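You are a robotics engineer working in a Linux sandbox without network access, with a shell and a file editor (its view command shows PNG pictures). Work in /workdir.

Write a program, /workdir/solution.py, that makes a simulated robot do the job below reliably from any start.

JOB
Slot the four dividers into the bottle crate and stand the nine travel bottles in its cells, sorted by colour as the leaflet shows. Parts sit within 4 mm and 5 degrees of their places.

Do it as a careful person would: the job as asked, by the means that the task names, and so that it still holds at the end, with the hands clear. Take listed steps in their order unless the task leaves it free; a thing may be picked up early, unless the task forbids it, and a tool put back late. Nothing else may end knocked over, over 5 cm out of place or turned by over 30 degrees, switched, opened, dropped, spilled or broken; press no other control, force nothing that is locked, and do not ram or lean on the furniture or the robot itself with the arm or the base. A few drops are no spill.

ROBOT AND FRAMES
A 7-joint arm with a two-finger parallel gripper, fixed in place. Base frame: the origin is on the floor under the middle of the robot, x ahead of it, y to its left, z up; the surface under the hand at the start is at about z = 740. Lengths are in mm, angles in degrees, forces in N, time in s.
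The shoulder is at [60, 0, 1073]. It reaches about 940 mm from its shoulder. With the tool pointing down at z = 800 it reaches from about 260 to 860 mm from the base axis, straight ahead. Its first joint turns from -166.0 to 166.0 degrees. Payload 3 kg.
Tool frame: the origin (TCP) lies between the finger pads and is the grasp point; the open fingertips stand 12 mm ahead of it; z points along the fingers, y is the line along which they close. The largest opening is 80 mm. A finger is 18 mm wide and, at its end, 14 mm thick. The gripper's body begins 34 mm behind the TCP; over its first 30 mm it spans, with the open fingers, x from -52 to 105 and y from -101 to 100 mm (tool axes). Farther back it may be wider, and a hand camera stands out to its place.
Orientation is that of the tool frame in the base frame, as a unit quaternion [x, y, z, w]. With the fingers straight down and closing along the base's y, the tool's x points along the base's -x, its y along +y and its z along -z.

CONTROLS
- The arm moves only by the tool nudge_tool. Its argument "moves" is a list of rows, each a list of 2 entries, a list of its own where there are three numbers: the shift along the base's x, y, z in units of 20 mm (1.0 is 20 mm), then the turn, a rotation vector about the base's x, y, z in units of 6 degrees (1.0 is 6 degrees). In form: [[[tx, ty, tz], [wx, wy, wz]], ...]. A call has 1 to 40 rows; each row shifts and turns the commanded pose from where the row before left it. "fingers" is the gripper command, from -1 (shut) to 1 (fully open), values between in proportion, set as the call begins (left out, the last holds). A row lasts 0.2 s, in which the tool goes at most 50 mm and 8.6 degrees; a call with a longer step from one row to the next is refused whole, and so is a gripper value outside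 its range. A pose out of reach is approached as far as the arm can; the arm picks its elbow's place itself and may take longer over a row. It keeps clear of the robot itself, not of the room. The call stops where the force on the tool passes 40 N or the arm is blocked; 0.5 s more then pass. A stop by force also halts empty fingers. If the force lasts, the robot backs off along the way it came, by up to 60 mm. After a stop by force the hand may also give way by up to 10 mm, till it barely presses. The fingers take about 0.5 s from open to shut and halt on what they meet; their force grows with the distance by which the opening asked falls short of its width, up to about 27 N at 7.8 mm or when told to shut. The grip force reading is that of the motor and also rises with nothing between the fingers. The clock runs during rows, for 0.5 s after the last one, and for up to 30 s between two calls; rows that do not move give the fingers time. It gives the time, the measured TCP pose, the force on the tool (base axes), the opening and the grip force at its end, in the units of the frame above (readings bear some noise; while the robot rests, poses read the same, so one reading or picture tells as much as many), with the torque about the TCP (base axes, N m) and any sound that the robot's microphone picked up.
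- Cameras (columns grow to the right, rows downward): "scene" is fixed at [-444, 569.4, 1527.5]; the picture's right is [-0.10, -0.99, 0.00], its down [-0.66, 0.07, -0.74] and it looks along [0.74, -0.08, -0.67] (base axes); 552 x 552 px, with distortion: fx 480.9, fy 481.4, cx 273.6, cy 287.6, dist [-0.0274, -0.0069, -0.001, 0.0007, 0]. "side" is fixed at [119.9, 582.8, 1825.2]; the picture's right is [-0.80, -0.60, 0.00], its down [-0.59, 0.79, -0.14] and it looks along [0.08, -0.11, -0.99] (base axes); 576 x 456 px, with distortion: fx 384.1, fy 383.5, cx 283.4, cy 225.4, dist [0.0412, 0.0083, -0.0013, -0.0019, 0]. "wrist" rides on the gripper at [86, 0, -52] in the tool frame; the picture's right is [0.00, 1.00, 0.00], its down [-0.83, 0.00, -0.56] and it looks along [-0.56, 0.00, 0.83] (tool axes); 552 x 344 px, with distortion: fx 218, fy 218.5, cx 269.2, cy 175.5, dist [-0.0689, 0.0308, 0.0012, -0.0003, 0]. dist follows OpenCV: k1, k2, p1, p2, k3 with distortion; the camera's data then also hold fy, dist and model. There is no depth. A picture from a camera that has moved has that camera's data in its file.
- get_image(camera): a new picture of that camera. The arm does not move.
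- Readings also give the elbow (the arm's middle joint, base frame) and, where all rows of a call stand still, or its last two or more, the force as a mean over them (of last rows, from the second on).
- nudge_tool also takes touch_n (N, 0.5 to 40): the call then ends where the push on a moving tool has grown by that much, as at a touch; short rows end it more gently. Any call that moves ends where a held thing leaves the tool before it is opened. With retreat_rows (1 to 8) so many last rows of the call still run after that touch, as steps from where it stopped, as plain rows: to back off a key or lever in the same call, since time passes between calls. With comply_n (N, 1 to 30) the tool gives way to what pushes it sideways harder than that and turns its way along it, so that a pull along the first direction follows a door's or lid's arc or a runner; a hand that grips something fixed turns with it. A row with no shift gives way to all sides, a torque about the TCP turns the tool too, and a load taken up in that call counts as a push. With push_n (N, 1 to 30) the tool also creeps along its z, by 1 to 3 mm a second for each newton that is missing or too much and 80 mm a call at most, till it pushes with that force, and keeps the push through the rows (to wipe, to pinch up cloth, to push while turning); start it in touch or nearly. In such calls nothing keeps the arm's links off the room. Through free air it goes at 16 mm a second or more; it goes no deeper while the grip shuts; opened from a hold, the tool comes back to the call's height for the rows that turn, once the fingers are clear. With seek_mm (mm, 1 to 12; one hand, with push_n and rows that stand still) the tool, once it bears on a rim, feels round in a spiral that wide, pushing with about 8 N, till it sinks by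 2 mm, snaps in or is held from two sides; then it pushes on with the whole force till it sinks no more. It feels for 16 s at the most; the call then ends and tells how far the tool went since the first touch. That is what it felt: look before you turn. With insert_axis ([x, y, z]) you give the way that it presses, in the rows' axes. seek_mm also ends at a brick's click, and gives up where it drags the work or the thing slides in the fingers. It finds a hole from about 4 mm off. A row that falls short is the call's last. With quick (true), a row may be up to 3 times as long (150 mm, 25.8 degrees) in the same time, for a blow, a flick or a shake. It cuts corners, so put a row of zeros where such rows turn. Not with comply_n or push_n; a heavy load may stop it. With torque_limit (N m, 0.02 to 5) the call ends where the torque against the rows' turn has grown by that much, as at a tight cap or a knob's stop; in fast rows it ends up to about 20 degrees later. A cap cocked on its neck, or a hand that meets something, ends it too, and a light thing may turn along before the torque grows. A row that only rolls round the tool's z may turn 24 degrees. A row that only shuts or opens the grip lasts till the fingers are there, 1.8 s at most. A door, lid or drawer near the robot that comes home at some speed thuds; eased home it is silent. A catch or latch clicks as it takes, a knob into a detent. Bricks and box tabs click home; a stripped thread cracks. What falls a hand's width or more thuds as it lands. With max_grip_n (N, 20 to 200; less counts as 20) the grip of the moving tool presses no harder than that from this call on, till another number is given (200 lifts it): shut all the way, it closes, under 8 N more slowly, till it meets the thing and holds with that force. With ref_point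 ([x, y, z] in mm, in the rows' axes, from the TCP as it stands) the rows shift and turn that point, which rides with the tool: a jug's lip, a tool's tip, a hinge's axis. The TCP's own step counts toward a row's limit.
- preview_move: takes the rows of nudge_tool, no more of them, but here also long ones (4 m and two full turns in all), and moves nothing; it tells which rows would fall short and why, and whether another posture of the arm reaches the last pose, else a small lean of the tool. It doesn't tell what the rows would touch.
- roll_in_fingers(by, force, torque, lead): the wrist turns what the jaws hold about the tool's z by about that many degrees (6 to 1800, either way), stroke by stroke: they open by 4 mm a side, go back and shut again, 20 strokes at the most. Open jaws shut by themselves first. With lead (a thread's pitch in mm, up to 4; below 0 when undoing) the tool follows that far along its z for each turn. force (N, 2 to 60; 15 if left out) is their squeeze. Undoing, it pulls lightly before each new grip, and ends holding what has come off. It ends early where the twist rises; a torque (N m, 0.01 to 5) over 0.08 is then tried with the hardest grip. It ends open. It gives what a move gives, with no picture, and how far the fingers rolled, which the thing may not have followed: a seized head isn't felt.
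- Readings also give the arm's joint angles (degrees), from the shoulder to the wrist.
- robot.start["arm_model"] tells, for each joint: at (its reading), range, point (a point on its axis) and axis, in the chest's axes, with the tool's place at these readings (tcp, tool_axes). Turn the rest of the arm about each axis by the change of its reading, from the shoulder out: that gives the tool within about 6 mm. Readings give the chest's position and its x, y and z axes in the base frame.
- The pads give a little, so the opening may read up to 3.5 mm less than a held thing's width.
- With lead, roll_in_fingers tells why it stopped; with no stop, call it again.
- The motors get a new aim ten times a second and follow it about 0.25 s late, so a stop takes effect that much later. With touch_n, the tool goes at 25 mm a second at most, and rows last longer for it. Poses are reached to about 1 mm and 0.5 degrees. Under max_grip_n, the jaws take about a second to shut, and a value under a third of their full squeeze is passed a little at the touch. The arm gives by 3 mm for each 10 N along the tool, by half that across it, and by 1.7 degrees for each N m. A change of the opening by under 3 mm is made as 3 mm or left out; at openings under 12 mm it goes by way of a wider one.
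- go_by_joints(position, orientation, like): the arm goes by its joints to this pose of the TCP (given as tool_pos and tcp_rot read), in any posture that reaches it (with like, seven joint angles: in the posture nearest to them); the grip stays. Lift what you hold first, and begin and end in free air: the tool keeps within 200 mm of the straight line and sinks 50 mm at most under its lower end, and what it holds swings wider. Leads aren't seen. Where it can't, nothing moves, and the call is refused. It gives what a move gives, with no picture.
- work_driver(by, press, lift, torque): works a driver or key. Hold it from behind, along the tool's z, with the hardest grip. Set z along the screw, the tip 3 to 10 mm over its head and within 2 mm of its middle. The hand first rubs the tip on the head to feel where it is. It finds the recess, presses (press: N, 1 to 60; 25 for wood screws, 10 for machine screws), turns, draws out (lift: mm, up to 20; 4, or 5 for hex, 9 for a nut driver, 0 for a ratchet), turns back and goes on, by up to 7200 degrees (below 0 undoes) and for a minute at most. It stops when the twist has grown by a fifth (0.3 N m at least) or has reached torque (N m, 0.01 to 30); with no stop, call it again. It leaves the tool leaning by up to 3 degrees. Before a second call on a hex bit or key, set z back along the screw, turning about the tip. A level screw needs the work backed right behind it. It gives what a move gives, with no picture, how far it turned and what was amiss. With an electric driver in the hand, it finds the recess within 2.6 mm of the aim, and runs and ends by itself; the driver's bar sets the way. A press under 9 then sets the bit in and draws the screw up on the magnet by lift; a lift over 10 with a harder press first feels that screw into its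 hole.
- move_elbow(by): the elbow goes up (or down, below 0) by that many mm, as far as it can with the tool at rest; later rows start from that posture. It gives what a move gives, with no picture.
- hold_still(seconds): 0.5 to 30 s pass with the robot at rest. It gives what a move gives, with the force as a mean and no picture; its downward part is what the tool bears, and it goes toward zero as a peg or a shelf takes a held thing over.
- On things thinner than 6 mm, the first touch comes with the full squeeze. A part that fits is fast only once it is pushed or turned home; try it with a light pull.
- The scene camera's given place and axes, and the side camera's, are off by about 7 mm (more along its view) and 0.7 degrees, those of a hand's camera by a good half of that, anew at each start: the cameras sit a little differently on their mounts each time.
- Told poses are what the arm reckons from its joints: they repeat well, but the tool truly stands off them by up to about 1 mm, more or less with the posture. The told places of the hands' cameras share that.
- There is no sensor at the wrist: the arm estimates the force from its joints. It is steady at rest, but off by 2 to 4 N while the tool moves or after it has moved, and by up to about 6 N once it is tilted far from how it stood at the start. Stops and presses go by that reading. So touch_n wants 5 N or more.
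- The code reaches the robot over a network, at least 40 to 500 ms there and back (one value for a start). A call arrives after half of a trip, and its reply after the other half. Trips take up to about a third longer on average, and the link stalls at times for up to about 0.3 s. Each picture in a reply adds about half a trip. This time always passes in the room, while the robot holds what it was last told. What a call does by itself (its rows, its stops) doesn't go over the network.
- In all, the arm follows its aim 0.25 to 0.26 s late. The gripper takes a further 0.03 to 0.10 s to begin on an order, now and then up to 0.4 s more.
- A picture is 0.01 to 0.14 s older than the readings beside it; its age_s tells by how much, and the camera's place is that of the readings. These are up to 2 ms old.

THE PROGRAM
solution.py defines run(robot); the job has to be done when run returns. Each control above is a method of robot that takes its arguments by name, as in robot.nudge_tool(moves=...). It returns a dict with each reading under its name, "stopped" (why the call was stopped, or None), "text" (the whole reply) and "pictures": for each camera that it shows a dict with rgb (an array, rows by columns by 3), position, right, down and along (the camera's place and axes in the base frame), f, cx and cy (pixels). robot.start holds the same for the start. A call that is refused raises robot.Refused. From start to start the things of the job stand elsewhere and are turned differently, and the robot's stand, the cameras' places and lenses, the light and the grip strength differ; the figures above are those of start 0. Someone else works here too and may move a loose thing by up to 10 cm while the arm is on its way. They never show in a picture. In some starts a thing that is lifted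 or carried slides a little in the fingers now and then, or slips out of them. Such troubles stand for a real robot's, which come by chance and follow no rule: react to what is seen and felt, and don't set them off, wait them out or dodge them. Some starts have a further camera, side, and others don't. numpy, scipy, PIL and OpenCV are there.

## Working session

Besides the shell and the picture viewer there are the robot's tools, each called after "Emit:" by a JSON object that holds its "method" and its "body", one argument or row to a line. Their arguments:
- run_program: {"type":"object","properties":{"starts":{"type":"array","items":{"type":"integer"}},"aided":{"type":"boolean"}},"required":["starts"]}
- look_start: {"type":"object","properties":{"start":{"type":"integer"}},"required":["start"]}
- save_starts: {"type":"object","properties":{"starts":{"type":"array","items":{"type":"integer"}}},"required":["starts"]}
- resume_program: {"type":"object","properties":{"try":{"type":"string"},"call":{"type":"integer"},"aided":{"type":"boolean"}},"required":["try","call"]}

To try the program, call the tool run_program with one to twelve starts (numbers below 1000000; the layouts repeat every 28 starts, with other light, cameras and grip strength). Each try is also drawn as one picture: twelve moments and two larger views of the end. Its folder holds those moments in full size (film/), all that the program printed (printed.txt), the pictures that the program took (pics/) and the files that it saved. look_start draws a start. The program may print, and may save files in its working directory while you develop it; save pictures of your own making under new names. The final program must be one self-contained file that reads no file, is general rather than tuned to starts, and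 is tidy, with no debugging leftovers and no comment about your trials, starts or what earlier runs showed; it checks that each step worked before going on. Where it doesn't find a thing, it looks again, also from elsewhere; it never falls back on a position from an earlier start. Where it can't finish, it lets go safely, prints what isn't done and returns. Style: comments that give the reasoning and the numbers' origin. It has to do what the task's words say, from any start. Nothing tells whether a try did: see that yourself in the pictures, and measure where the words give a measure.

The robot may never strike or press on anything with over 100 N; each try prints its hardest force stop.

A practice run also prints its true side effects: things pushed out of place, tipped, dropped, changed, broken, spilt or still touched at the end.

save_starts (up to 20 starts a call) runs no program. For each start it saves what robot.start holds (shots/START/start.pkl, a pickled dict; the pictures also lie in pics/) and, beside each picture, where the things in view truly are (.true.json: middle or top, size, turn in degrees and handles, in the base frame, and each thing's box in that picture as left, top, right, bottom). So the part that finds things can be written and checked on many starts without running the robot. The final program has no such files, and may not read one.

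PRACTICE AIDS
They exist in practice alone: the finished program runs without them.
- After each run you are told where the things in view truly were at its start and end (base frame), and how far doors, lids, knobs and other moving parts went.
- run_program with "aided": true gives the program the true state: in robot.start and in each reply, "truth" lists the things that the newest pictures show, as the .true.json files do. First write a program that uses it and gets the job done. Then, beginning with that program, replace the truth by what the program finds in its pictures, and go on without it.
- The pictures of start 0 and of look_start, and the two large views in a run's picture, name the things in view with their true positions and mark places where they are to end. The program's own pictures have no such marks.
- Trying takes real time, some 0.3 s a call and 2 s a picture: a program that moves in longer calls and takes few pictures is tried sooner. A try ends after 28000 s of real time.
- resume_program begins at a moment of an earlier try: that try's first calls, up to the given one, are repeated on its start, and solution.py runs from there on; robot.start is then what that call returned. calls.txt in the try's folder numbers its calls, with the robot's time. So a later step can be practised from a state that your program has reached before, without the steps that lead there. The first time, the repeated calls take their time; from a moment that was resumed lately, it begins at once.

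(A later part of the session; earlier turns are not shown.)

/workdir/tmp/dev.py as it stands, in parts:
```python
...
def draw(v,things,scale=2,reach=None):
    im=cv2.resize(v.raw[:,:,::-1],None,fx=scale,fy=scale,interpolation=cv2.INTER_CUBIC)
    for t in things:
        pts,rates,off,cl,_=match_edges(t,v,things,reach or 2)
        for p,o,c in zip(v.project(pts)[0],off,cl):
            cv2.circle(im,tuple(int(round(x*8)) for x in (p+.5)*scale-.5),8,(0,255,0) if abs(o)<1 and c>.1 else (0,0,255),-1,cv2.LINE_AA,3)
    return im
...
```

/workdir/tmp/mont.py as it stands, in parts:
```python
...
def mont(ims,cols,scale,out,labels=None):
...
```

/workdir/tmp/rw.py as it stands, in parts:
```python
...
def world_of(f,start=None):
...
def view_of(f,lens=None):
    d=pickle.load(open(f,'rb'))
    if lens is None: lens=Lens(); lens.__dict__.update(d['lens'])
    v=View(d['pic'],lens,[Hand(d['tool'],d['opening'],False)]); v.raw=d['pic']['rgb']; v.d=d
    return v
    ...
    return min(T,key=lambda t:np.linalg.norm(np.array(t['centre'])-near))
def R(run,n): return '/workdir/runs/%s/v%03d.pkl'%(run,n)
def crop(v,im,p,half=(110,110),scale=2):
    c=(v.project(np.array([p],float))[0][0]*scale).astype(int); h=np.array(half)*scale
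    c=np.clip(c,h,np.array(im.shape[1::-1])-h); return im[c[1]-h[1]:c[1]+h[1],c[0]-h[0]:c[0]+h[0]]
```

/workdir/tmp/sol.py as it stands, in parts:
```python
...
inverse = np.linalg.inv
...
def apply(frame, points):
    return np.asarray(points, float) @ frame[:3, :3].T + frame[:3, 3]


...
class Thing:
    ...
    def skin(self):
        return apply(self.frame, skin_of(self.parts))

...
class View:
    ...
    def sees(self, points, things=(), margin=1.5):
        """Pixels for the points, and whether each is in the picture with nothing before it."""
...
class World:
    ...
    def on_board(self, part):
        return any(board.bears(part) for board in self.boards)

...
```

```bash
cd /workdir && python3 tmp/sm.py 036; sed -n 2,28p runs/036_start512/trace.txt | grep -v crate@ | cut -c1-200
```

```text
036_start512 <v36 p91o91long44> l*(t44) s1 s-1 p1 slid(c214 0,5,r0,-1) p-1 p_(t91) p*(t90) p0 t1 t-1xd4 t0x o1 o-1 !!go 
     c441[SLIP.] <v138 o90o91> o*(t90) o-1 o_(t89) o*(t89) o0x 
     c582!! stopped in row 1: the held thing left the tool [] 
     c582[SLIP.] <v176> o0x !!go 
     c627[SLIP.] <v193> o0x END 625s | off 1.4 yaw 2.1
 100  397 c86 surveyed to v36 {} [-35. -13.   9.  31.  53.] table 739.6 boards 2 True [('pink', 91), ('orange', 91), ('long', 44)]
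 109  397 c86 MOVE ('long', -1) long [444. 220. 823.] tilt 44 grip [-82.   0.  -7.] w 3 open 14 lean 35/19 -> None [580. 200. 811.] tilt 0 d1
 115  427 c90    fit v36 1.00 d [ 0.5  0.   0.2  0.1 -0.1 -0.1] long@[421.2 212.6 798.3] tilt44.1 err[-0.4  0.7 -0.4] yaw-0.6 ttilt44
 115  427 c90    fit v36 1.00 d [-0. -0.  0.  0. -0. -0.] long@[421.2 212.6 798.3] tilt44.1 err[-0.4  0.7 -0.4] yaw-0.6 ttilt44
 118  436 c93    fit v37 0.95 d [-0.1 -0.1 -0.2 -0.  -0.   0. ] long@[421.1 212.5 798.1] tilt44.1 err[-0.4  0.7 -0.6] yaw-0.6 ttilt44
 118  436 c93    fit v37 0.93 d [-0.1 -0.   0.   0.  -0.  -0. ] long@[421.1 212.5 798.1] tilt44.1 err[-0.5  0.7 -0.6] yaw-0.6 ttilt44
 119  441 c96    grip 2.8 [-1.   2.7  4.5]
 120  443 c97    shortcut 18
 130  463 c108    grip 2.6 [-0.2  3.  -1.2]
 134  469 c112    held v39 0.94/1 d [ 0.6  0.7 -0.  -0.   0.   0.2] long@[ 403.1  218.5 1046.9] tilt0.1 err[ 0.5 -0.9 -0.1] yaw-0.3 ttilt0
 140  480 c116    held v40 1.00/1 d [ 0.1 -0.3 -0.2 -0.   0.  -0.1] long@[404.4 218.9 834.7] tilt0.1 err[ 1.1 -0.6 -0.3] yaw0.0 ttilt0
 141  481 c118    held v41 1.00/1 d [ 0.   0.1  0.  -0.  -0.   0.1] long@[405.1 219.5 834.6] tilt0.1 err[ 0.5  0.1 -0.4] yaw0.1 ttilt0
 142  482 c120    held v42 1.00/1 d [-0.1 -0.  -0.1 -0.   0.   0. ] long@[404.8 218.6 834.8] tilt0.2 err[ 1.4 -0.2 -0.2] yaw-0.2 ttilt0
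 145  485 c122    held v43 0.99/1 d [-0.   0.1 -0.1 -0.   0.  -0.1] long@[405.  219.3 783.9] tilt0.1 err[ 0.7 -0.  -0.1] yaw-0.1 ttilt0
 148  492 c128    fit v45 0.94 d [ 0.3  0.4  0.3 -0.3  0.1 -0.1] long@[404.8 219.2 783.9] tilt0.4 err[ 0.8 -0.2 -0.1] yaw-0.2 ttilt0
 149  496 c131    fit v46 0.99 d [-0.2  0.  -0.2  0.2  0.1  0.1] long@[405.  219.4 783.7] tilt0.2 err[ 0.6 -0.  -0.3] yaw-0.1 ttilt0
```

```bash
cd /workdir && echo "dict(which=[1,3,5,7],over=True)" > tmp/INJECT
```

```text
(no output)
```

Emit:
{"method": "run_program", "body": {
  "starts": [2,7,12,16,21,25],
  "aided": true
}}

```text
start 2: the program ran to its end; ended at 675 s after 416 calls; force stops 0; side effects: none; picture: runs/037_start2/film.png
truly, at the start (base frame, mm): long divider middle [670.0, -85.0, 783.0], turned -166.0 degrees; short divider middle [639.0, 38.0, 783.0], turned -166.0 degrees; long divider middle [616.0, -34.0, 783.0], turned -166.0 degrees; short divider middle [585.0, 88.0, 783.0], turned -166.0 degrees; pink travel bottle middle [158.0, -467.0, 814.0], turned -40.0 degrees; pink travel bottle middle [143.0, -305.0, 814.0], turned -26.0 degrees; pink travel bottle middle [215.0, -605.0, 806.0], turned 84.0 degrees; teal travel bottle middle [364.0, -414.0, 765.0], turned 35.0 degrees; teal travel bottle middle [100.0, -556.0, 814.0], turned -162.0 degrees; teal travel bottle middle [79.0, -357.0, 814.0], turned 126.0 degrees; orange travel bottle middle [50.0, -450.0, 814.0], turned -172.0 degrees; orange travel bottle middle [195.0, -530.0, 814.0], turned -154.0 degrees; orange travel bottle middle [197.0, -375.0, 814.0], turned -119.0 degrees; parts board middle [627.0, 2.0, 751.0], turned -166.0 degrees; bottle crate middle [350.0, -251.0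, 767.0], turned -135.0 degrees
truly, at the end (base frame, mm): long divider middle [364.0, -264.0, 784.0], turned 45.0 degrees; short divider middle [372.0, -229.0, 784.0], turned 135.0 degrees; long divider middle [336.0, -237.0, 784.0], turned -135.0 degrees; short divider middle [329.0, -273.0, 784.0], turned -45.0 degrees; pink travel bottle middle [158.0, -467.0, 814.0], turned -40.0 degrees; pink travel bottle middle [143.0, -305.0, 814.0], turned -26.0 degrees; pink travel bottle middle [215.0, -605.0, 806.0], turned 84.0 degrees; teal travel bottle middle [402.0, -438.0, 806.0], turned 164.0 degrees; teal travel bottle middle [100.0, -556.0, 814.0], turned -162.0 degrees; teal travel bottle middle [79.0, -357.0, 814.0], turned 126.0 degrees; orange travel bottle middle [50.0, -450.0, 814.0], turned -172.0 degrees; orange travel bottle middle [195.0, -530.0, 814.0], turned -154.0 degrees; orange travel bottle middle [197.0, -375.0, 814.0], turned -119.0 degrees; bottle crate middle [350.0, -251.0, 767.0], turned -135.0 degrees; parts board middle [143.0, -455.0, 744.0], turned -145.0 degrees; leaflet middle [660.0, -445.0, 873.0], turned -130.0 degrees

start 7: the program ran to its end; ended at 949 s after 535 calls; force stops 0; side effects: none; picture: runs/037_start7/film.png
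truly, at the start (base frame, mm): long divider middle [590.0, 450.0, 783.0], turned -97.0 degrees; short divider middle [464.0, 466.0, 783.0], turned -97.0 degrees; long divider middle [523.0, 418.0, 783.0], turned -97.0 degrees; short divider middle [398.0, 433.0, 783.0], turned -97.0 degrees; pink travel bottle middle [488.0, -224.0, 814.0], turned -68.0 degrees; pink travel bottle middle [403.0, -129.0, 814.0], turned 34.0 degrees; pink travel bottle middle [653.0, -525.0, 755.0], turned 77.0 degrees; teal travel bottle middle [578.0, 16.0, 755.0], turned -5.0 degrees; teal travel bottle middle [474.0, -324.0, 814.0], turned -61.0 degrees; teal travel bottle middle [383.0, -254.0, 814.0], turned 163.0 degrees; orange travel bottle middle [375.0, -326.0, 814.0], turned -59.0 degrees; orange travel bottle middle [567.0, -220.0, 814.0], turned -99.0 degrees; orange travel bottle middle [508.0, -98.0, 814.0], turned 110.0 degrees; bottle crate middle [475.0, 70.0, 767.0], turned -90.0 degrees; leaflet middle [844.0, 36.0, 873.0], turned -88.0 degrees; parts board middle [475.0, -220.0, 744.0], turned -90.0 degrees
truly, at the end (base frame, mm): long divider middle [495.0, 71.0, 784.0], turned -90.0 degrees; short divider middle [475.0, 40.0, 784.0], turned 0.0 degrees; long divider middle [455.0, 71.0, 784.0], turned -90.0 degrees; short divider middle [475.0, 101.0, 784.0], turned 0.0 degrees; pink travel bottle middle [488.0, -224.0, 814.0], turned -68.0 degrees; pink travel bottle middle [403.0, -129.0, 814.0], turned 34.0 degrees; pink travel bottle middle [653.0, -525.0, 755.0], turned 77.0 degrees; teal travel bottle middle [641.0, 39.0, 806.0], turned 7.0 degrees; teal travel bottle middle [474.0, -324.0, 814.0], turned -61.0 degrees; teal travel bottle middle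 [383.0, -254.0, 814.0], turned 163.0 degrees; orange travel bottle middle [375.0, -326.0, 814.0], turned -59.0 degrees; orange travel bottle middle [567.0, -220.0, 814.0], turned -99.0 degrees; orange travel bottle middle [508.0, -98.0, 814.0], turned 110.0 degrees; bottle crate middle [475.0, 70.0, 767.0], turned -90.0 degrees; parts board middle [475.0, -220.0, 744.0], turned -90.0 degrees; leaflet middle [844.0, 36.0, 873.0], turned -88.0 degrees

start 12: the program ran to its end; ended at 1359 s after 793 calls; force stops 0; side effects: none; picture: runs/037_start12/film.png
truly, at the start (base frame, mm): long divider middle [506.0, 527.0, 783.0], turned -84.0 degrees; short divider middle [381.0, 513.0, 783.0], turned -84.0 degrees; long divider middle [449.0, 481.0, 783.0], turned -84.0 degrees; short divider middle [323.0, 467.0, 783.0], turned -84.0 degrees; pink travel bottle middle [362.0, -84.0, 814.0], turned -89.0 degrees; pink travel bottle middle [296.0, 42.0, 814.0], turned 140.0 degrees; pink travel bottle middle [581.0, -146.0, 806.0], turned 112.0 degrees; teal travel bottle middle [522.0, 47.0, 814.0], turned 161.0 degrees; teal travel bottle middle [454.0, -136.0, 814.0], turned -124.0 degrees; teal travel bottle middle [309.0, -76.0, 814.0], turned -92.0 degrees; orange travel bottle middle [309.0, -164.0, 814.0], turned -92.0 degrees; orange travel bottle middle [515.0, -33.0, 814.0], turned 119.0 degrees; orange travel bottle middle [389.0, 40.0, 814.0], turned -75.0 degrees; bottle crate middle [425.0, 220.0, 767.0], turned -90.0 degrees; parts board middle [401.0, -77.0, 744.0], turned -90.0 degrees; leaflet middle [789.0, 287.0, 873.0], turned -80.0 degrees
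truly, at the end (base frame, mm): long divider middle [514.0, 190.0, 769.0], turned -92.0 degrees; short divider middle [381.0, 513.0, 783.0], turned -84.0 degrees; long divider middle [446.0, 221.0, 784.0], turned 88.0 degrees; short divider middle [323.0, 467.0, 783.0], turned -84.0 degrees; pink travel bottle middle [362.0, -84.0, 814.0], turned -89.0 degrees; pink travel bottle middle [296.0, 42.0, 814.0], turned 140.0 degrees; pink travel bottle middle [581.0, -146.0, 806.0], turned 112.0 degrees; teal travel bottle middle [659.0, -40.0, 806.0], turned -3.0 degrees; teal travel bottle middle [454.0, -136.0, 814.0], turned -124.0 degrees; teal travel bottle middle [309.0, -76.0, 814.0], turned -92.0 degrees; orange travel bottle middle [309.0, -164.0, 814.0], turned -92.0 degrees; orange travel bottle middle [581.0, -19.0, 806.0], turned -2.0 degrees; orange travel bottle middle [722.0, -180.0, 806.0], turned 164.0 degrees; parts board middle [414.0, 497.0, 751.0], turned -84.0 degrees

start 16: the program ran to its end; ended at 1805 s after 696 calls; force stops 0; side effects: none; picture: runs/037_start16/film.png
truly, at the start (base frame, mm): long divider middle [72.0, 816.0, 783.0], turned -28.0 degrees; short divider middle [14.0, 704.0, 783.0], turned -28.0 degrees; long divider middle [79.0, 743.0, 783.0], turned -28.0 degrees; short divider middle [21.0, 630.0, 783.0], turned -28.0 degrees; pink travel bottle middle [491.0, 251.0, 814.0], turned -39.0 degrees; pink travel bottle middle [374.0, 282.0, 814.0], turned 155.0 degrees; pink travel bottle middle [705.0, 321.0, 755.0], turned -39.0 degrees; teal travel bottle middle [488.0, 566.0, 755.0], turned -46.0 degrees; teal travel bottle middle [595.0, 228.0, 814.0], turned -97.0 degrees; teal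 travel bottle middle [440.0, 205.0, 814.0], turned 151.0 degrees; orange travel bottle middle [506.0, 155.0, 814.0], turned -14.0 degrees; orange travel bottle middle [628.0, 461.0, 755.0], turned -51.0 degrees; orange travel bottle middle [381.0, 384.0, 797.0], turned -132.0 degrees; bottle crate middle [286.0, 456.0, 767.0], turned -45.0 degrees; parts board middle [491.0, 251.0, 744.0], turned -45.0 degrees
truly, at the end (base frame, mm): long divider middle [626.0, 442.0, 774.0], turned 40.0 degrees; short divider middle [15.0, 706.0, 783.0], turned -28.0 degrees; long divider middle [608.0, 477.0, 784.0], turned -142.0 degrees; short divider middle [21.0, 631.0, 783.0], turned -28.0 degrees; pink travel bottle middle [491.0, 251.0, 814.0], turned -39.0 degrees; pink travel bottle middle [374.0, 282.0, 814.0], turned 155.0 degrees; pink travel bottle middle [282.0, 502.0, 755.0], turned 127.0 degrees; teal travel bottle middle [401.0, 579.0, 806.0], turned 53.0 degrees; teal travel bottle middle [361.0, 398.0, 806.0], turned -81.0 degrees; teal travel bottle middle [440.0, 205.0, 814.0], turned 151.0 degrees; orange travel bottle middle [506.0, 155.0, 814.0], turned -14.0 degrees; orange travel bottle middle [620.0, 78.0, 755.0], turned 129.0 degrees; orange travel bottle middle [461.0, 460.0, 806.0], turned -175.0 degrees; parts board middle [492.0, 251.0, 744.0], turned -45.0 degrees

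start 21: the program ran to its end; ended at 1007 s after 544 calls; force stops 0; side effects: none; picture: runs/037_start21/film.png
truly, at the start (base frame, mm): long divider middle [182.0, 823.0, 783.0], turned -29.0 degrees; short divider middle [119.0, 713.0, 783.0], turned -29.0 degrees; long divider middle [186.0, 749.0, 783.0], turned -29.0 degrees; short divider middle [124.0, 639.0, 783.0], turned -29.0 degrees; pink travel bottle middle [528.0, 232.0, 814.0], turned 48.0 degrees; pink travel bottle middle [428.0, 254.0, 814.0], turned -108.0 degrees; pink travel bottle middle [703.0, 252.0, 814.0], turned 23.0 degrees; teal travel bottle middle [633.0, 452.0, 755.0], turned 136.0 degrees; teal travel bottle middle [647.0, 202.0, 814.0], turned 42.0 degrees; teal travel bottle middle [490.0, 169.0, 814.0], turned -45.0 degrees; orange travel bottle middle [555.0, 110.0, 814.0], turned -44.0 degrees; orange travel bottle middle [581.0, 297.0, 814.0], turned -169.0 degrees; orange travel bottle middle [476.0, 323.0, 814.0], turned 171.0 degrees; parts board middle [552.0, 237.0, 744.0], turned -42.0 degrees; bottle crate middle [357.0, 456.0, 767.0], turned -45.0 degrees
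truly, at the end (base frame, mm): long divider middle [343.0, 442.0, 784.0], turned -45.0 degrees; short divider middle [379.0, 435.0, 784.0], turned -135.0 degrees; long divider middle [372.0, 471.0, 784.0], turned -45.0 degrees; short divider middle [336.0, 478.0, 784.0], turned -135.0 degrees; pink travel bottle middle [528.0, 232.0, 814.0], turned 48.0 degrees; pink travel bottle middle [428.0, 254.0, 814.0], turned -108.0 degrees; pink travel bottle middle [703.0, 252.0, 814.0], turned 23.0 degrees; teal travel bottle middle [618.0, 460.0, 806.0], turned -141.0 degrees; teal travel bottle middle [647.0, 202.0, 814.0], turned 42.0 degrees; teal travel bottle middle [490.0, 169.0, 814.0], turned -45.0 degrees; orange travel bottle middle [555.0, 110.0, 814.0], turned -44.0 degrees; orange travel bottle middle [581.0, 297.0, 814.0], turned -169.0 degrees; orange travel bottle middle [476.0, 323.0, 814.0], turned 171.0 degrees; bottle crate middle [357.0, 456.0, 767.0], turned -45.0 degrees; parts board middle [552.0, 237.0, 744.0], turned -42.0 degrees

start 25: the program ran to its end; ended at 2251 s after 1269 calls; force stops 5, the hardest at 40 N; side effects: none; picture: runs/037_start25/film.png
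truly, at the start (base frame, mm): long divider middle [159.0, 849.0, 783.0], turned -22.0 degrees; short divider middle [111.0, 732.0, 783.0], turned -22.0 degrees; long divider middle [172.0, 776.0, 783.0], turned -22.0 degrees; short divider middle [125.0, 659.0, 783.0], turned -22.0 degrees; pink travel bottle middle [530.0, 294.0, 814.0], turned -40.0 degrees; pink travel bottle middle [383.0, 287.0, 814.0], turned -178.0 degrees; pink travel bottle middle [734.0, 395.0, 765.0], turned 46.0 degrees; teal travel bottle middle [595.0, 504.0, 758.0], turned -45.0 degrees; teal travel bottle middle [593.0, 206.0, 814.0], turned 4.0 degrees; teal travel bottle middle [464.0, 267.0, 814.0], turned -130.0 degrees; orange travel bottle middle [515.0, 164.0, 814.0], turned 43.0 degrees; orange travel bottle middle [626.0, 368.0, 814.0], turned 67.0 degrees; orange travel bottle middle [504.0, 369.0, 814.0], turned -64.0 degrees; parts board middle [530.0, 293.0, 744.0], turned -46.0 degrees
truly, at the end (base frame, mm): long divider middle [42.0, 615.0, 747.0], turned -86.0 degrees; short divider middle [117.0, 743.0, 783.0], turned -22.0 degrees; long divider middle [337.0, 475.0, 776.0], turned -45.0 degrees; short divider middle [132.0, 674.0, 783.0], turned -22.0 degrees; pink travel bottle middle [530.0, 294.0, 814.0], turned -39.0 degrees; pink travel bottle middle [383.0, 287.0, 814.0], turned -178.0 degrees; pink travel bottle middle [734.0, 395.0, 765.0], turned 46.0 degrees; teal travel bottle middle [495.0, 543.0, 806.0], turned 44.0 degrees; teal travel bottle middle [593.0, 206.0, 814.0], turned 4.0 degrees; teal travel bottle middle [464.0, 267.0, 814.0], turned -130.0 degrees; orange travel bottle middle [515.0, 163.0, 814.0], turned 43.0 degrees; orange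 travel bottle middle [626.0, 368.0, 814.0], turned 67.0 degrees; orange travel bottle middle [504.0, 369.0, 814.0], turned -64.0 degrees; parts board middle [147.0, 765.0, 751.0], turned -22.0 degrees; bottle crate middle [314.0, 480.0, 767.0], turned -48.0 degrees
```

```bash
cd /workdir && python3 tmp/sm.py 037
```

```text
037_start12 <v24> l1 
     c75[INJECT over] <v44 long14> l1(t14) l-1 
     c159[INJECT over] <v73 long48> l*(t47) 
     c209[the fingers missed the long divider.] <v93 long50> l*(t50) 
     c258[the fingers missed the long divider.] <v113 long44> l-1(t44) slid(c310 -1,-3,r12,1) slid(c314 -8,2,r-10,-0) ! slid(c322 -2,-0,r15,-0) ! ! 
     c343[the long divider did not go down into its place.] <v157{'pink': 1} b1 long90> 
     c431[INJECT over] <v176 long90long90> l_E(t90) ! l1(t89) l_E(t89) ! 
     c540!! stopped in row 8: the held thing left the tool [] 
     c540[SLIP.] <v209 long36> t* o* o* ! NOMOVE <v242 long36> NOMOVE <v260 long36> NOMOVE <v278 long36> NOMOVE <v296 long36> 
     c793[Not in place: long divider, short divider, short divider, pink bottle,] END 1283s 
037_start16 <v21 p90t92o90o43> t_(t91) t_(t90) t_(t90) t_(t90) t_(t90) t_(t90) t_(t90) t_(t90) 
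     c206[a teal bottle GONE.] <v73 p88o90o43t90> o_(t90) o*(t42) o_(t89) l1 
     c320[INJECT over] <v105 p88t90o92long89> l_E(t89) ! l1 t~(t90) ! <v136 p89o92long91t90> t_(t90) t*(t89) l-1(t90) 
     c511[INJECT over] <v178 p89o91long38> l*(t37) ! 
     c589[the long divider met something on its way down.] <v194 p90o94long94> slid(c627 -7,1,r1,0) p_(t90) l_E(t93) t* 
     c696[Not in place: long divider, short divider, short divider, pink bottle,] END 2178s 
037_start2 <v20 t91> t*(t91) l1 
     c86[INJECT over] <v42 long90> l_E(t90) l1 l-1(t89) 
     c186[INJECT over] <v73 long16> l-1(t15) ! s1 
     c264[INJECT over] <v98 short7> s1 s-1 
     c347[INJECT over] <v126 short8> s-1 
     c416[Not in place: pink bottle, pink bottle, pink bottle, teal bottle, teal] END 484s 
037_start21 <v18 t91> t_(t90) t*(t90) l1 
     c111[INJECT over] <v42 long91> l_E(t90) l1 ! 
     c196[the long divider has not stayed where it was put.] <v82 long89long14> l1(t14) 
     c259[INJECT over] <v96 long89long90> l_E(t90) ! l1(t89) REFUSED l-1(t89) 
     c355[INJECT over] <v124 long90> l_E(t89) ! l-1(t89) REFUSED s1 
     c453[INJECT over] <v153 short12> s1(t11) s-1 
     c544[Not in place: pink bottle, pink bottle, pink bottle, teal bottle, teal] END 722s 
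037_start25 <v18 p91t88> t_(t87) t*(t93) l1 
     c102[INJECT over] <v42 p91long90> l_E(t90) ! 
     c140!! stopped in row 1: the force on the tool passed it l1 slid(c169 8,-8,r8,-0) ! ! ! ! ! ! ! ! ! ! ! ! ! ! ! 
     c314[the long divider did not go down into its place.] <v131 p91long90short15> 
     c348!! stopped in row 7: the held thing left the tool [] 
     c348[SLIP.] <v144 p91long90long90> l_E(t90) ! 
     c385!! stopped in row 1: the force on the tool passed it l1(t89) 
     c400[the long divider GONE.] <v162 p91long90long90> l_E(t90) ! 
     c436!! stopped in row 1: the force on the tool passed it 
     c437[the fingers missed the long divider.] <v176 p91long90long90> l_E(t90) ! l1(t89) 
     c500[INJECT over] <v219{'long': 1} p91long90> l_E(t89) ! l1(t90) ! 
     c612[the long divider met something on its way down.] <v242{'long': 1} p91> ! 
     c653[INJECT over] <v267 p91long93long92> l_E(t92) ! 
     c715!! stopped in row 1: the force on the tool passed it 
     c716[the fingers missed the long divider.] <v305{'long': 1} p92long91> l_E(t91) ! l1(t90) ! ! ! 
     c863[the long divider did not go down into its place.] <v333 p90long90> 
     c884[INJECT over] <v370{'long': 1} p91long89> l_E(t89) ! 
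     c967[the hand met something on its way to the long divider.] <v384 p91long89long91> l_E(t90) l_E(t89) ! 
     c1029!! stopped in row 1: the force on the tool passed it l1(t90) ! slid(c1067 1,-0,r-11,0) ! ! 
     c1080[the long divider did not go down into its place.] <v412 p91long89> 
     c1104[the arm fell short.] <v419 p91long89> ! ! ! slid(c1145 0,1,r-11,-0) ! ! ! ! ! ! ! ! ! ! ! ! ! 
     c1263[the long divider did not go down into its place.] ! 
     c1269[Not in place: long divider, long divider, short divider, short divider] END 2213s 
037_start7 <v20 p91t90> t~(t90) ! <v37 p91t90> t~(t90) ! <v54 p90t90> t*(t90) l1 
     c175[INJECT over] <v76 p90long14> l1(t14) l-1 
     c252[INJECT over] <v102 p91long16> l-1(t15) ! s1 
     c333[INJECT over] <v145 p91short7> s1 s-1 
     c439[INJECT over] <v185 p91short7> s-1 
     c535[Not in place: pink bottle, pink bottle, pink bottle, teal bottle, teal] END 730s 
```

```bash
cd /workdir && grep -n "" runs/037_start25/trace.txt | awk -F'c' '{print}' | sed -n '/INJECT over/,$p' | grep -v "crate@" | head -62 | cut -c1-210
```

```text
25: 149  202 c102 PRINT INJECT over
26: 149  204 c103 PRINT Looking again: injected.
27: 149  204 c103 survey from v30
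28: 185  231 c129 surveyed to v42 {} [11. 33. 55. 77.] table 740.1 boards 2 True [('pink', 91), ('long', 90)]
29: 193  231 c129 MOVE ('long', 1) long [301. 449. 777.] tilt 90 grip [ 87.  15. -35.] w 70 open 80 lean 7/8 -> None [466. 562. 876.] tilt 89 d1
30: 199  255 c132    fit v42 1.00 d [-0.  -0.2 -0.5 -0.1 -0.2  0.1] long@[327.6 472.3 777.2] tilt90.4 err[-1.   1.5 -1.9] yaw-0.5 ttilt91
31: 199  255 c132    fit v42 1.00 d [-0.1 -0.1 -0.  -0.   0.   0. ] long@[327.6 472.3 777. ] tilt90.4 err[-1.1  1.4 -2. ] yaw-0.5 ttilt91
32: 203  264 c135    fit v43 0.99 d [ 0.3 -0.4  0.4  0.2  0.1 -0.2] long@[327.5 471.7 777. ] tilt90.6 err[-0.7  1.2 -1.5] yaw-0.4 ttilt91
33: 203  264 c135    fit v43 0.98 d [-0.3 -0.4  0.1  0.1 -0.  -0. ] long@[327.3 471.8 776.6] tilt90.7 err[-1.   0.9 -1.4] yaw-0.4 ttilt91
34: 205  269 c138    ! nudge_tool stopped in row 1: TOUCH [] [379.7, 410.5, 808.0] [1.0, -0.2, 1.3] [-0.07, 0.06, -0.39] 80.1
35: 206  272 c140    ! nudge_tool stopped in row 1: the force on the tool passed its limit at 40 N (the readings are from after the stop) [] [379.8, 410.4, 807.7] [0.6, 0.2, 2.4] [-0.05, 0.19, -0.32] 72.8
36: 206  272 c140    grip 72.8 [0.6 0.2 2.4]
37: 207  273 c141    shortcut 9
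38: 214  289 c152    fit v46 0.41 d [ 1.  -0.8  3.2 -0.3  0.8  2.4] long@[492.9 545.6 873.5] tilt89.6 err[-141.8  104.3 -107.8] yaw-70.2 ttilt91
39: 219  289 c152 MOVE ('long', 1) long [159. 848. 818.] tilt 0 grip [-15.   0. -22.] w 3 open 27 lean 17/9 -> ('long', 1) [336. 507. 820.] tilt 0 d0
40: 222  298 c155    fit v47 0.84 d [ 1.9 -4.6  0.  -0.2 -0.   1.5] long@[159.2 853.5 783.1] tilt0.2 err[ 1.4 -4.3  0.1] yaw1.1 ttilt0
41: 222  298 c155    fit v47 0.80 d [-0.3  0.   0.  -0.  -0.   0.1] long@[159.5 853.4 783.1] tilt0.2 err[ 1.1 -4.2  0. ] yaw1.1 ttilt0
42: 226  308 c158    fit v48 0.88 d [ 0.2  2.8  0.1 -0.   0.  -1.4] long@[158.  850.8 783.2] tilt0.0 err[ 1.6 -1.3  0.2] yaw-0.3 ttilt0
43: 226  308 c158    fit v48 0.94 d [ 0.   0.   0.1 -0.   0.   0. ] long@[158.  850.8 783.3] tilt0.1 err[ 1.6 -1.3  0.3] yaw-0.3 ttilt0
44: 228  314 c161    grip 2.8 [ 0.2 -0.2  6.5]
45: 235  320 c165    held v49 0.83/8 d [ 0.3 -0.4 -0.7  0.   0.1  0.1] long@[ 337.2  507.  1044.4] tilt0.3 err[ 1.9 -0.9 -2.6] yaw-0.0 ttilt0
48: 245  331 c169    held v50 0.89/43 d [ 8.  -0.3 -7.9  0.   7.7 -0.2] long@[344.  498.8 839.1] tilt7.5 err[-10.1  -1.3  -0.2] yaw0.1 ttilt1
51: 247  334 c171    held v51 0.97/1 d [-0.1  0.2 -0.  -0.   0.   0.2] long@[335.4 507.7 838.5] tilt0.5 err[-9.7 -0.8  0.4] yaw0.7 ttilt7
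54: 249  335 c173    held v52 0.95/1 d [ 0.1 -0.4  0.  -0.  -0.  -0.2] long@[337.7 507.5 835.6] tilt0.3 err[-9.3 -1.5  0.5] yaw0.1 ttilt4
57: 251  337 c175    held v53 1.00/1 d [-0.1  0.1 -0.   0.   0.   0.2] long@[335.7 506.5 834.6] tilt0.6 err[-9.4 -1.6  1.6] yaw-0.3 ttilt3
60: 252  338 c176    ! nudge_tool stopped in row 1: TOUCH [] [338.4, 504.0, 841.6] [1.6, 0.2, 2.0] [-0.23, 0.29, -0.37] 2.5
61: 253  338 c177    held v54 0.98/1 d [-0.1  0.3 -0.  -0.  -0.  -0.1] long@[335.2 507.8 830.7] tilt0.3 err[-8.7 -1.4  1.7] yaw-0.1 ttilt0
64: 255  340 c180    held v55 0.89/1 d [ 0.1 -0.4  0.   0.   0.  -0. ] long@[338.  507.9 834.6] tilt0.1 err[-8.6 -1.4  1.6] yaw0.2 ttilt0
67: 257  341 c182    held v56 0.97/1 d [-0.1  0.6 -0.  -0.   0.   0.1] long@[336.6 506.6 835.5] tilt0.2 err[-8.4 -0.9  1.5] yaw-0.2 ttilt0
70: 258  343 c184    held v57 0.98/1 d [ 0.1 -0.5  0.   0.  -0.  -0.1] long@[336.9 507.3 835.1] tilt0.4 err[-9.  -0.8  2.1] yaw0.2 ttilt1
73: 260  344 c186    held v58 1.00/1 d [-0.   0.3 -0.  -0.   0.   0. ] long@[336.4 508.4 834.9] tilt0.1 err[-9.2 -1.3  1.9] yaw-0.2 ttilt0
76: 261  345 c187    ! nudge_tool stopped in row 1: TOUCH [] [339.3, 503.7, 841.8] [1.4, 0.4, 2.0] [-0.22, 0.09, -0.03] 2.5
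77: 261  345 c188    held v59 1.00/1 d [ 0.  -0.4  0.   0.  -0.  -0. ] long@[336.5 507.7 830.8] tilt0.1 err[-9.  -1.5  1.8] yaw-0.1 ttilt0
80: 263  348 c191    held v60 1.00/1 d [-0.  0. -0.  0.  0.  0.] long@[335.7 506.7 834.5] tilt0.4 err[-9.2 -1.7  1.5] yaw0.0 ttilt0
83: 266  350 c193    held v61 0.94/1 d [-0.   0.2 -0.  -0.   0.   0. ] long@[335.2 507.1 836.8] tilt0.3 err[-9.3 -1.   1.8] yaw-0.2 ttilt1
86: 268  352 c195    held v62 0.98/1 d [ 0.  -0.1  0.   0.  -0.  -0. ] long@[336.1 506.9 833.9] tilt0.1 err[-8.7 -1.5  0.9] yaw-0.2 ttilt0
89: 270  353 c197    held v63 0.98/1 d [ 0.1 -0.2  0.   0.   0.   0.1] long@[336.9 505.2 834.7] tilt0.2 err[-9.7 -1.5  1.7] yaw0.1 ttilt0
92: 271  355 c198    ! nudge_tool stopped in row 1: TOUCH [] [339.3, 501.8, 842.0] [0.2, 0.7, 1.1] [-0.27, -0.19, -0.23] 2.5
93: 271  355 c199    held v64 1.00/1 d [ 0.1  0.   0.   0.   0.  -0.1] long@[336.6 505.7 831. ] tilt0.2 err[-9.1 -1.6  1. ] yaw0.1 ttilt0
96: 274  357 c202    held v65 0.98/1 d [ 0.1 -0.1  0.   0.   0.   0. ] long@[337.4 505.8 835.2] tilt0.2 err[-8.9 -1.6  1.2] yaw-0.1 ttilt0
99: 275  358 c203    ! nudge_tool stopped in row 1: TOUCH [] [340.1, 501.7, 842.1] [1.1, -0.4, 3.5] [-0.26, 0.13, -0.27] 2.5
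100: 276  358 c204    held v66 0.98/1 d [-0.1  0.4 -0.  -0.  -0.  -0. ] long@[337.2 505.5 831.1] tilt0.3 err[-9.  -1.2  1.1] yaw-0.1 ttilt0
103: 278  361 c207    held v67 0.97/1 d [-0.   0.3 -0.  -0.   0.   0. ] long@[336.9 505.5 834.5] tilt0.4 err[-8.8 -1.   1.5] yaw-0.0 ttilt1
106: 279  362 c209    held v68 1.00/1 d [ 0.1 -0.3  0.   0.   0.   0.1] long@[337.  504.5 834.6] tilt0.0 err[-8.8 -1.1  0.6] yaw-0.0 ttilt0
109: 281  363 c211    held v69 1.00/1 d [ 0.   0.2 -0.   0.   0.   0. ] long@[336.7 505.5 835.1] tilt0.2 err[-9.3 -1.6  1.1] yaw0.1 ttilt0
112: 282  365 c212    ! nudge_tool stopped in row 1: TOUCH [] [339.5, 502.1, 841.9] [1.6, -0.7, 2.7] [-0.42, -0.07, -0.34] 2.5
113: 283  365 c213    held v70 1.00/1 d [ 0.1 -0.2  0.   0.   0.  -0. ] long@[336.7 505.7 830.8] tilt0.2 err[-9.9 -1.   1.8] yaw0.1 ttilt0
116: 285  367 c216    held v71 0.98/1 d [ 0.1 -0.5  0.   0.  -0.  -0.1] long@[338.4 507.2 834.8] tilt0.4 err[-9.3 -1.3  0.8] yaw-0.4 ttilt1
119: 287  368 c218    held v72 0.95/1 d [-0.   0.2 -0.   0.   0.   0.1] long@[336.8 507.2 835.6] tilt0.2 err[-9.7 -1.4  1.7] yaw0.2 ttilt0
122: 289  370 c220    held v73 0.98/1 d [ 0.1  0.1  0.  -0.  -0.  -0.1] long@[338.  507.  834.3] tilt0.0 err[-9.9 -1.4  1.3] yaw-0.2 ttilt0
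125: 290  371 c222    held v74 0.97/1 d [-0.1  0.5 -0.  -0.  -0.  -0.1] long@[337.7 506.2 836.2] tilt0.2 err[-9.6 -1.3  1.2] yaw0.0 ttilt1
128: 292  373 c223    ! nudge_tool stopped in row 1: TOUCH [] [340.2, 503.0, 841.8] [0.2, -0.1, 1.2] [-0.21, -0.07, -0.36] 2.5
129: 292  373 c224    held v75 1.00/1 d [ 0.  -0.3  0.   0.   0.   0.1] long@[337.5 506.5 830.6] tilt0.2 err[-9.2 -1.3  1.6] yaw0.1 ttilt0
132: 294  375 c227    held v76 0.94/1 d [ 0.   0.3 -0.  -0.   0.  -0. ] long@[336.7 506.9 835.9] tilt0.4 err[-9.8 -1.1  1.9] yaw0.1 ttilt0
135: 296  376 c229    held v77 0.97/1 d [ 0.  -0.3  0.   0.   0.   0.1] long@[335.7 507.7 835.2] tilt0.3 err[-9.9 -1.   1.2] yaw-0.3 ttilt0
138: 297  377 c231    held v78 0.97/1 d [-0.   0.5 -0.  -0.   0.   0. ] long@[334.7 507.9 834.5] tilt0.4 err[-9.8 -1.1  1.5] yaw0.2 ttilt1
141: 299  379 c233    held v79 0.98/1 d [ 0.2 -0.6  0.   0.   0.  -0. ] long@[336.4 507.7 834.5] tilt0.5 err[-10.4  -1.5   1.5] yaw-0.2 ttilt0
144: 300  380 c234    ! nudge_tool stopped in row 1: TOUCH [] [338.8, 504.6, 841.3] [0.9, 0.3, 1.3] [-0.33, 0.02, -0.23] 2.5
145: 301  380 c235    held v80 1.00/1 d [-0.1  0.3 -0.  -0.  -0.  -0. ] long@[336.2 508.  830.1] tilt0.5 err[-10.   -1.6   1.1] yaw-0.1 ttilt0
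148: 303  382 c238    held v81 0.97/1 d [ 0.1 -0.4  0.   0.  -0.  -0.1] long@[335.3 507.  834.3] tilt0.1 err[-9.4 -0.9  1.3] yaw-0.1 ttilt0
151: 304  384 c239    ! nudge_tool stopped in row 1: TOUCH [] [337.9, 503.1, 841.5] [1.0, 1.2, 2.6] [-0.32, 0.04, -0.27] 2.5
152: 305  384 c240    held v82 1.00/1 d [-0.   0.  -0.   0.   0.   0.1] long@[335.5 506.7 830.3] tilt0.1 err[-9.7 -0.8  1.3] yaw-0.0 ttilt0
```

```bash
cd /workdir/tmp && cat > v6.py <<'EOF'
"""RUN:view[:kind] -> three nearest earlier views of the fallen divider(s)"""
from rw import *
ims=[];L=[]
for a in sys.argv[1:]:
    run,n=a.split(':')[:2]; n=int(n); run=glob.glob('/workdir/runs/'+run.replace('_','_start'))[0].split('/')[-1]
    w,d=world_of(R(run,n))
    P=[q for q in w.loose if isinstance(q,Divider) and not (q.stands and w.on_board(q))]
    for p in P:
        o=inverse(w.crate.frame)@p.frame
        print(a,p.kind,'in crate frame: middle',apply(o,(0,0,-35)).round(1),'x',o[:3,0],'normal',o[:3,1],'up',o[:3,2])
    c=P[0].skin.mean(0)
    V={k:view_of(R(run,k),w.lens) for k in range(max(0,n-14),n+2) if glob.glob(R(run,k))}
    best=sorted((k for k in V if V[k].sees(c[None])[1][0]),key=lambda k:np.linalg.norm(V[k].eye-c))[:3]
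    for k in best:
        v=V[k]; ims.append(crop(v,draw(v,P,2),c,(105,85),2)); L.append('%s %d'%(a,k))
mont(ims,3,1,'a.png',L)
EOF
python3 v6.py 037_25:42 037_12:73 037_12:209
```

```text
037_25:42 long in crate frame: middle [ 18.2 -11.4  37.3] x [ 0.96 -0.07  0.27] normal [-0.27  0.01  0.96] up [-0.07 -1.   -0.01]
037_12:73 long in crate frame: middle [-8.7 -5.1 57.4] x [-0.96  0.1   0.26] normal [ 0.11 -0.71  0.69] up [0.26 0.69 0.67]
037_12:209 long in crate frame: middle [28.2 89.3 29.2] x [ 1. -0.  0.] normal [-0.    0.81  0.59] up [-0.   -0.59  0.81]
```

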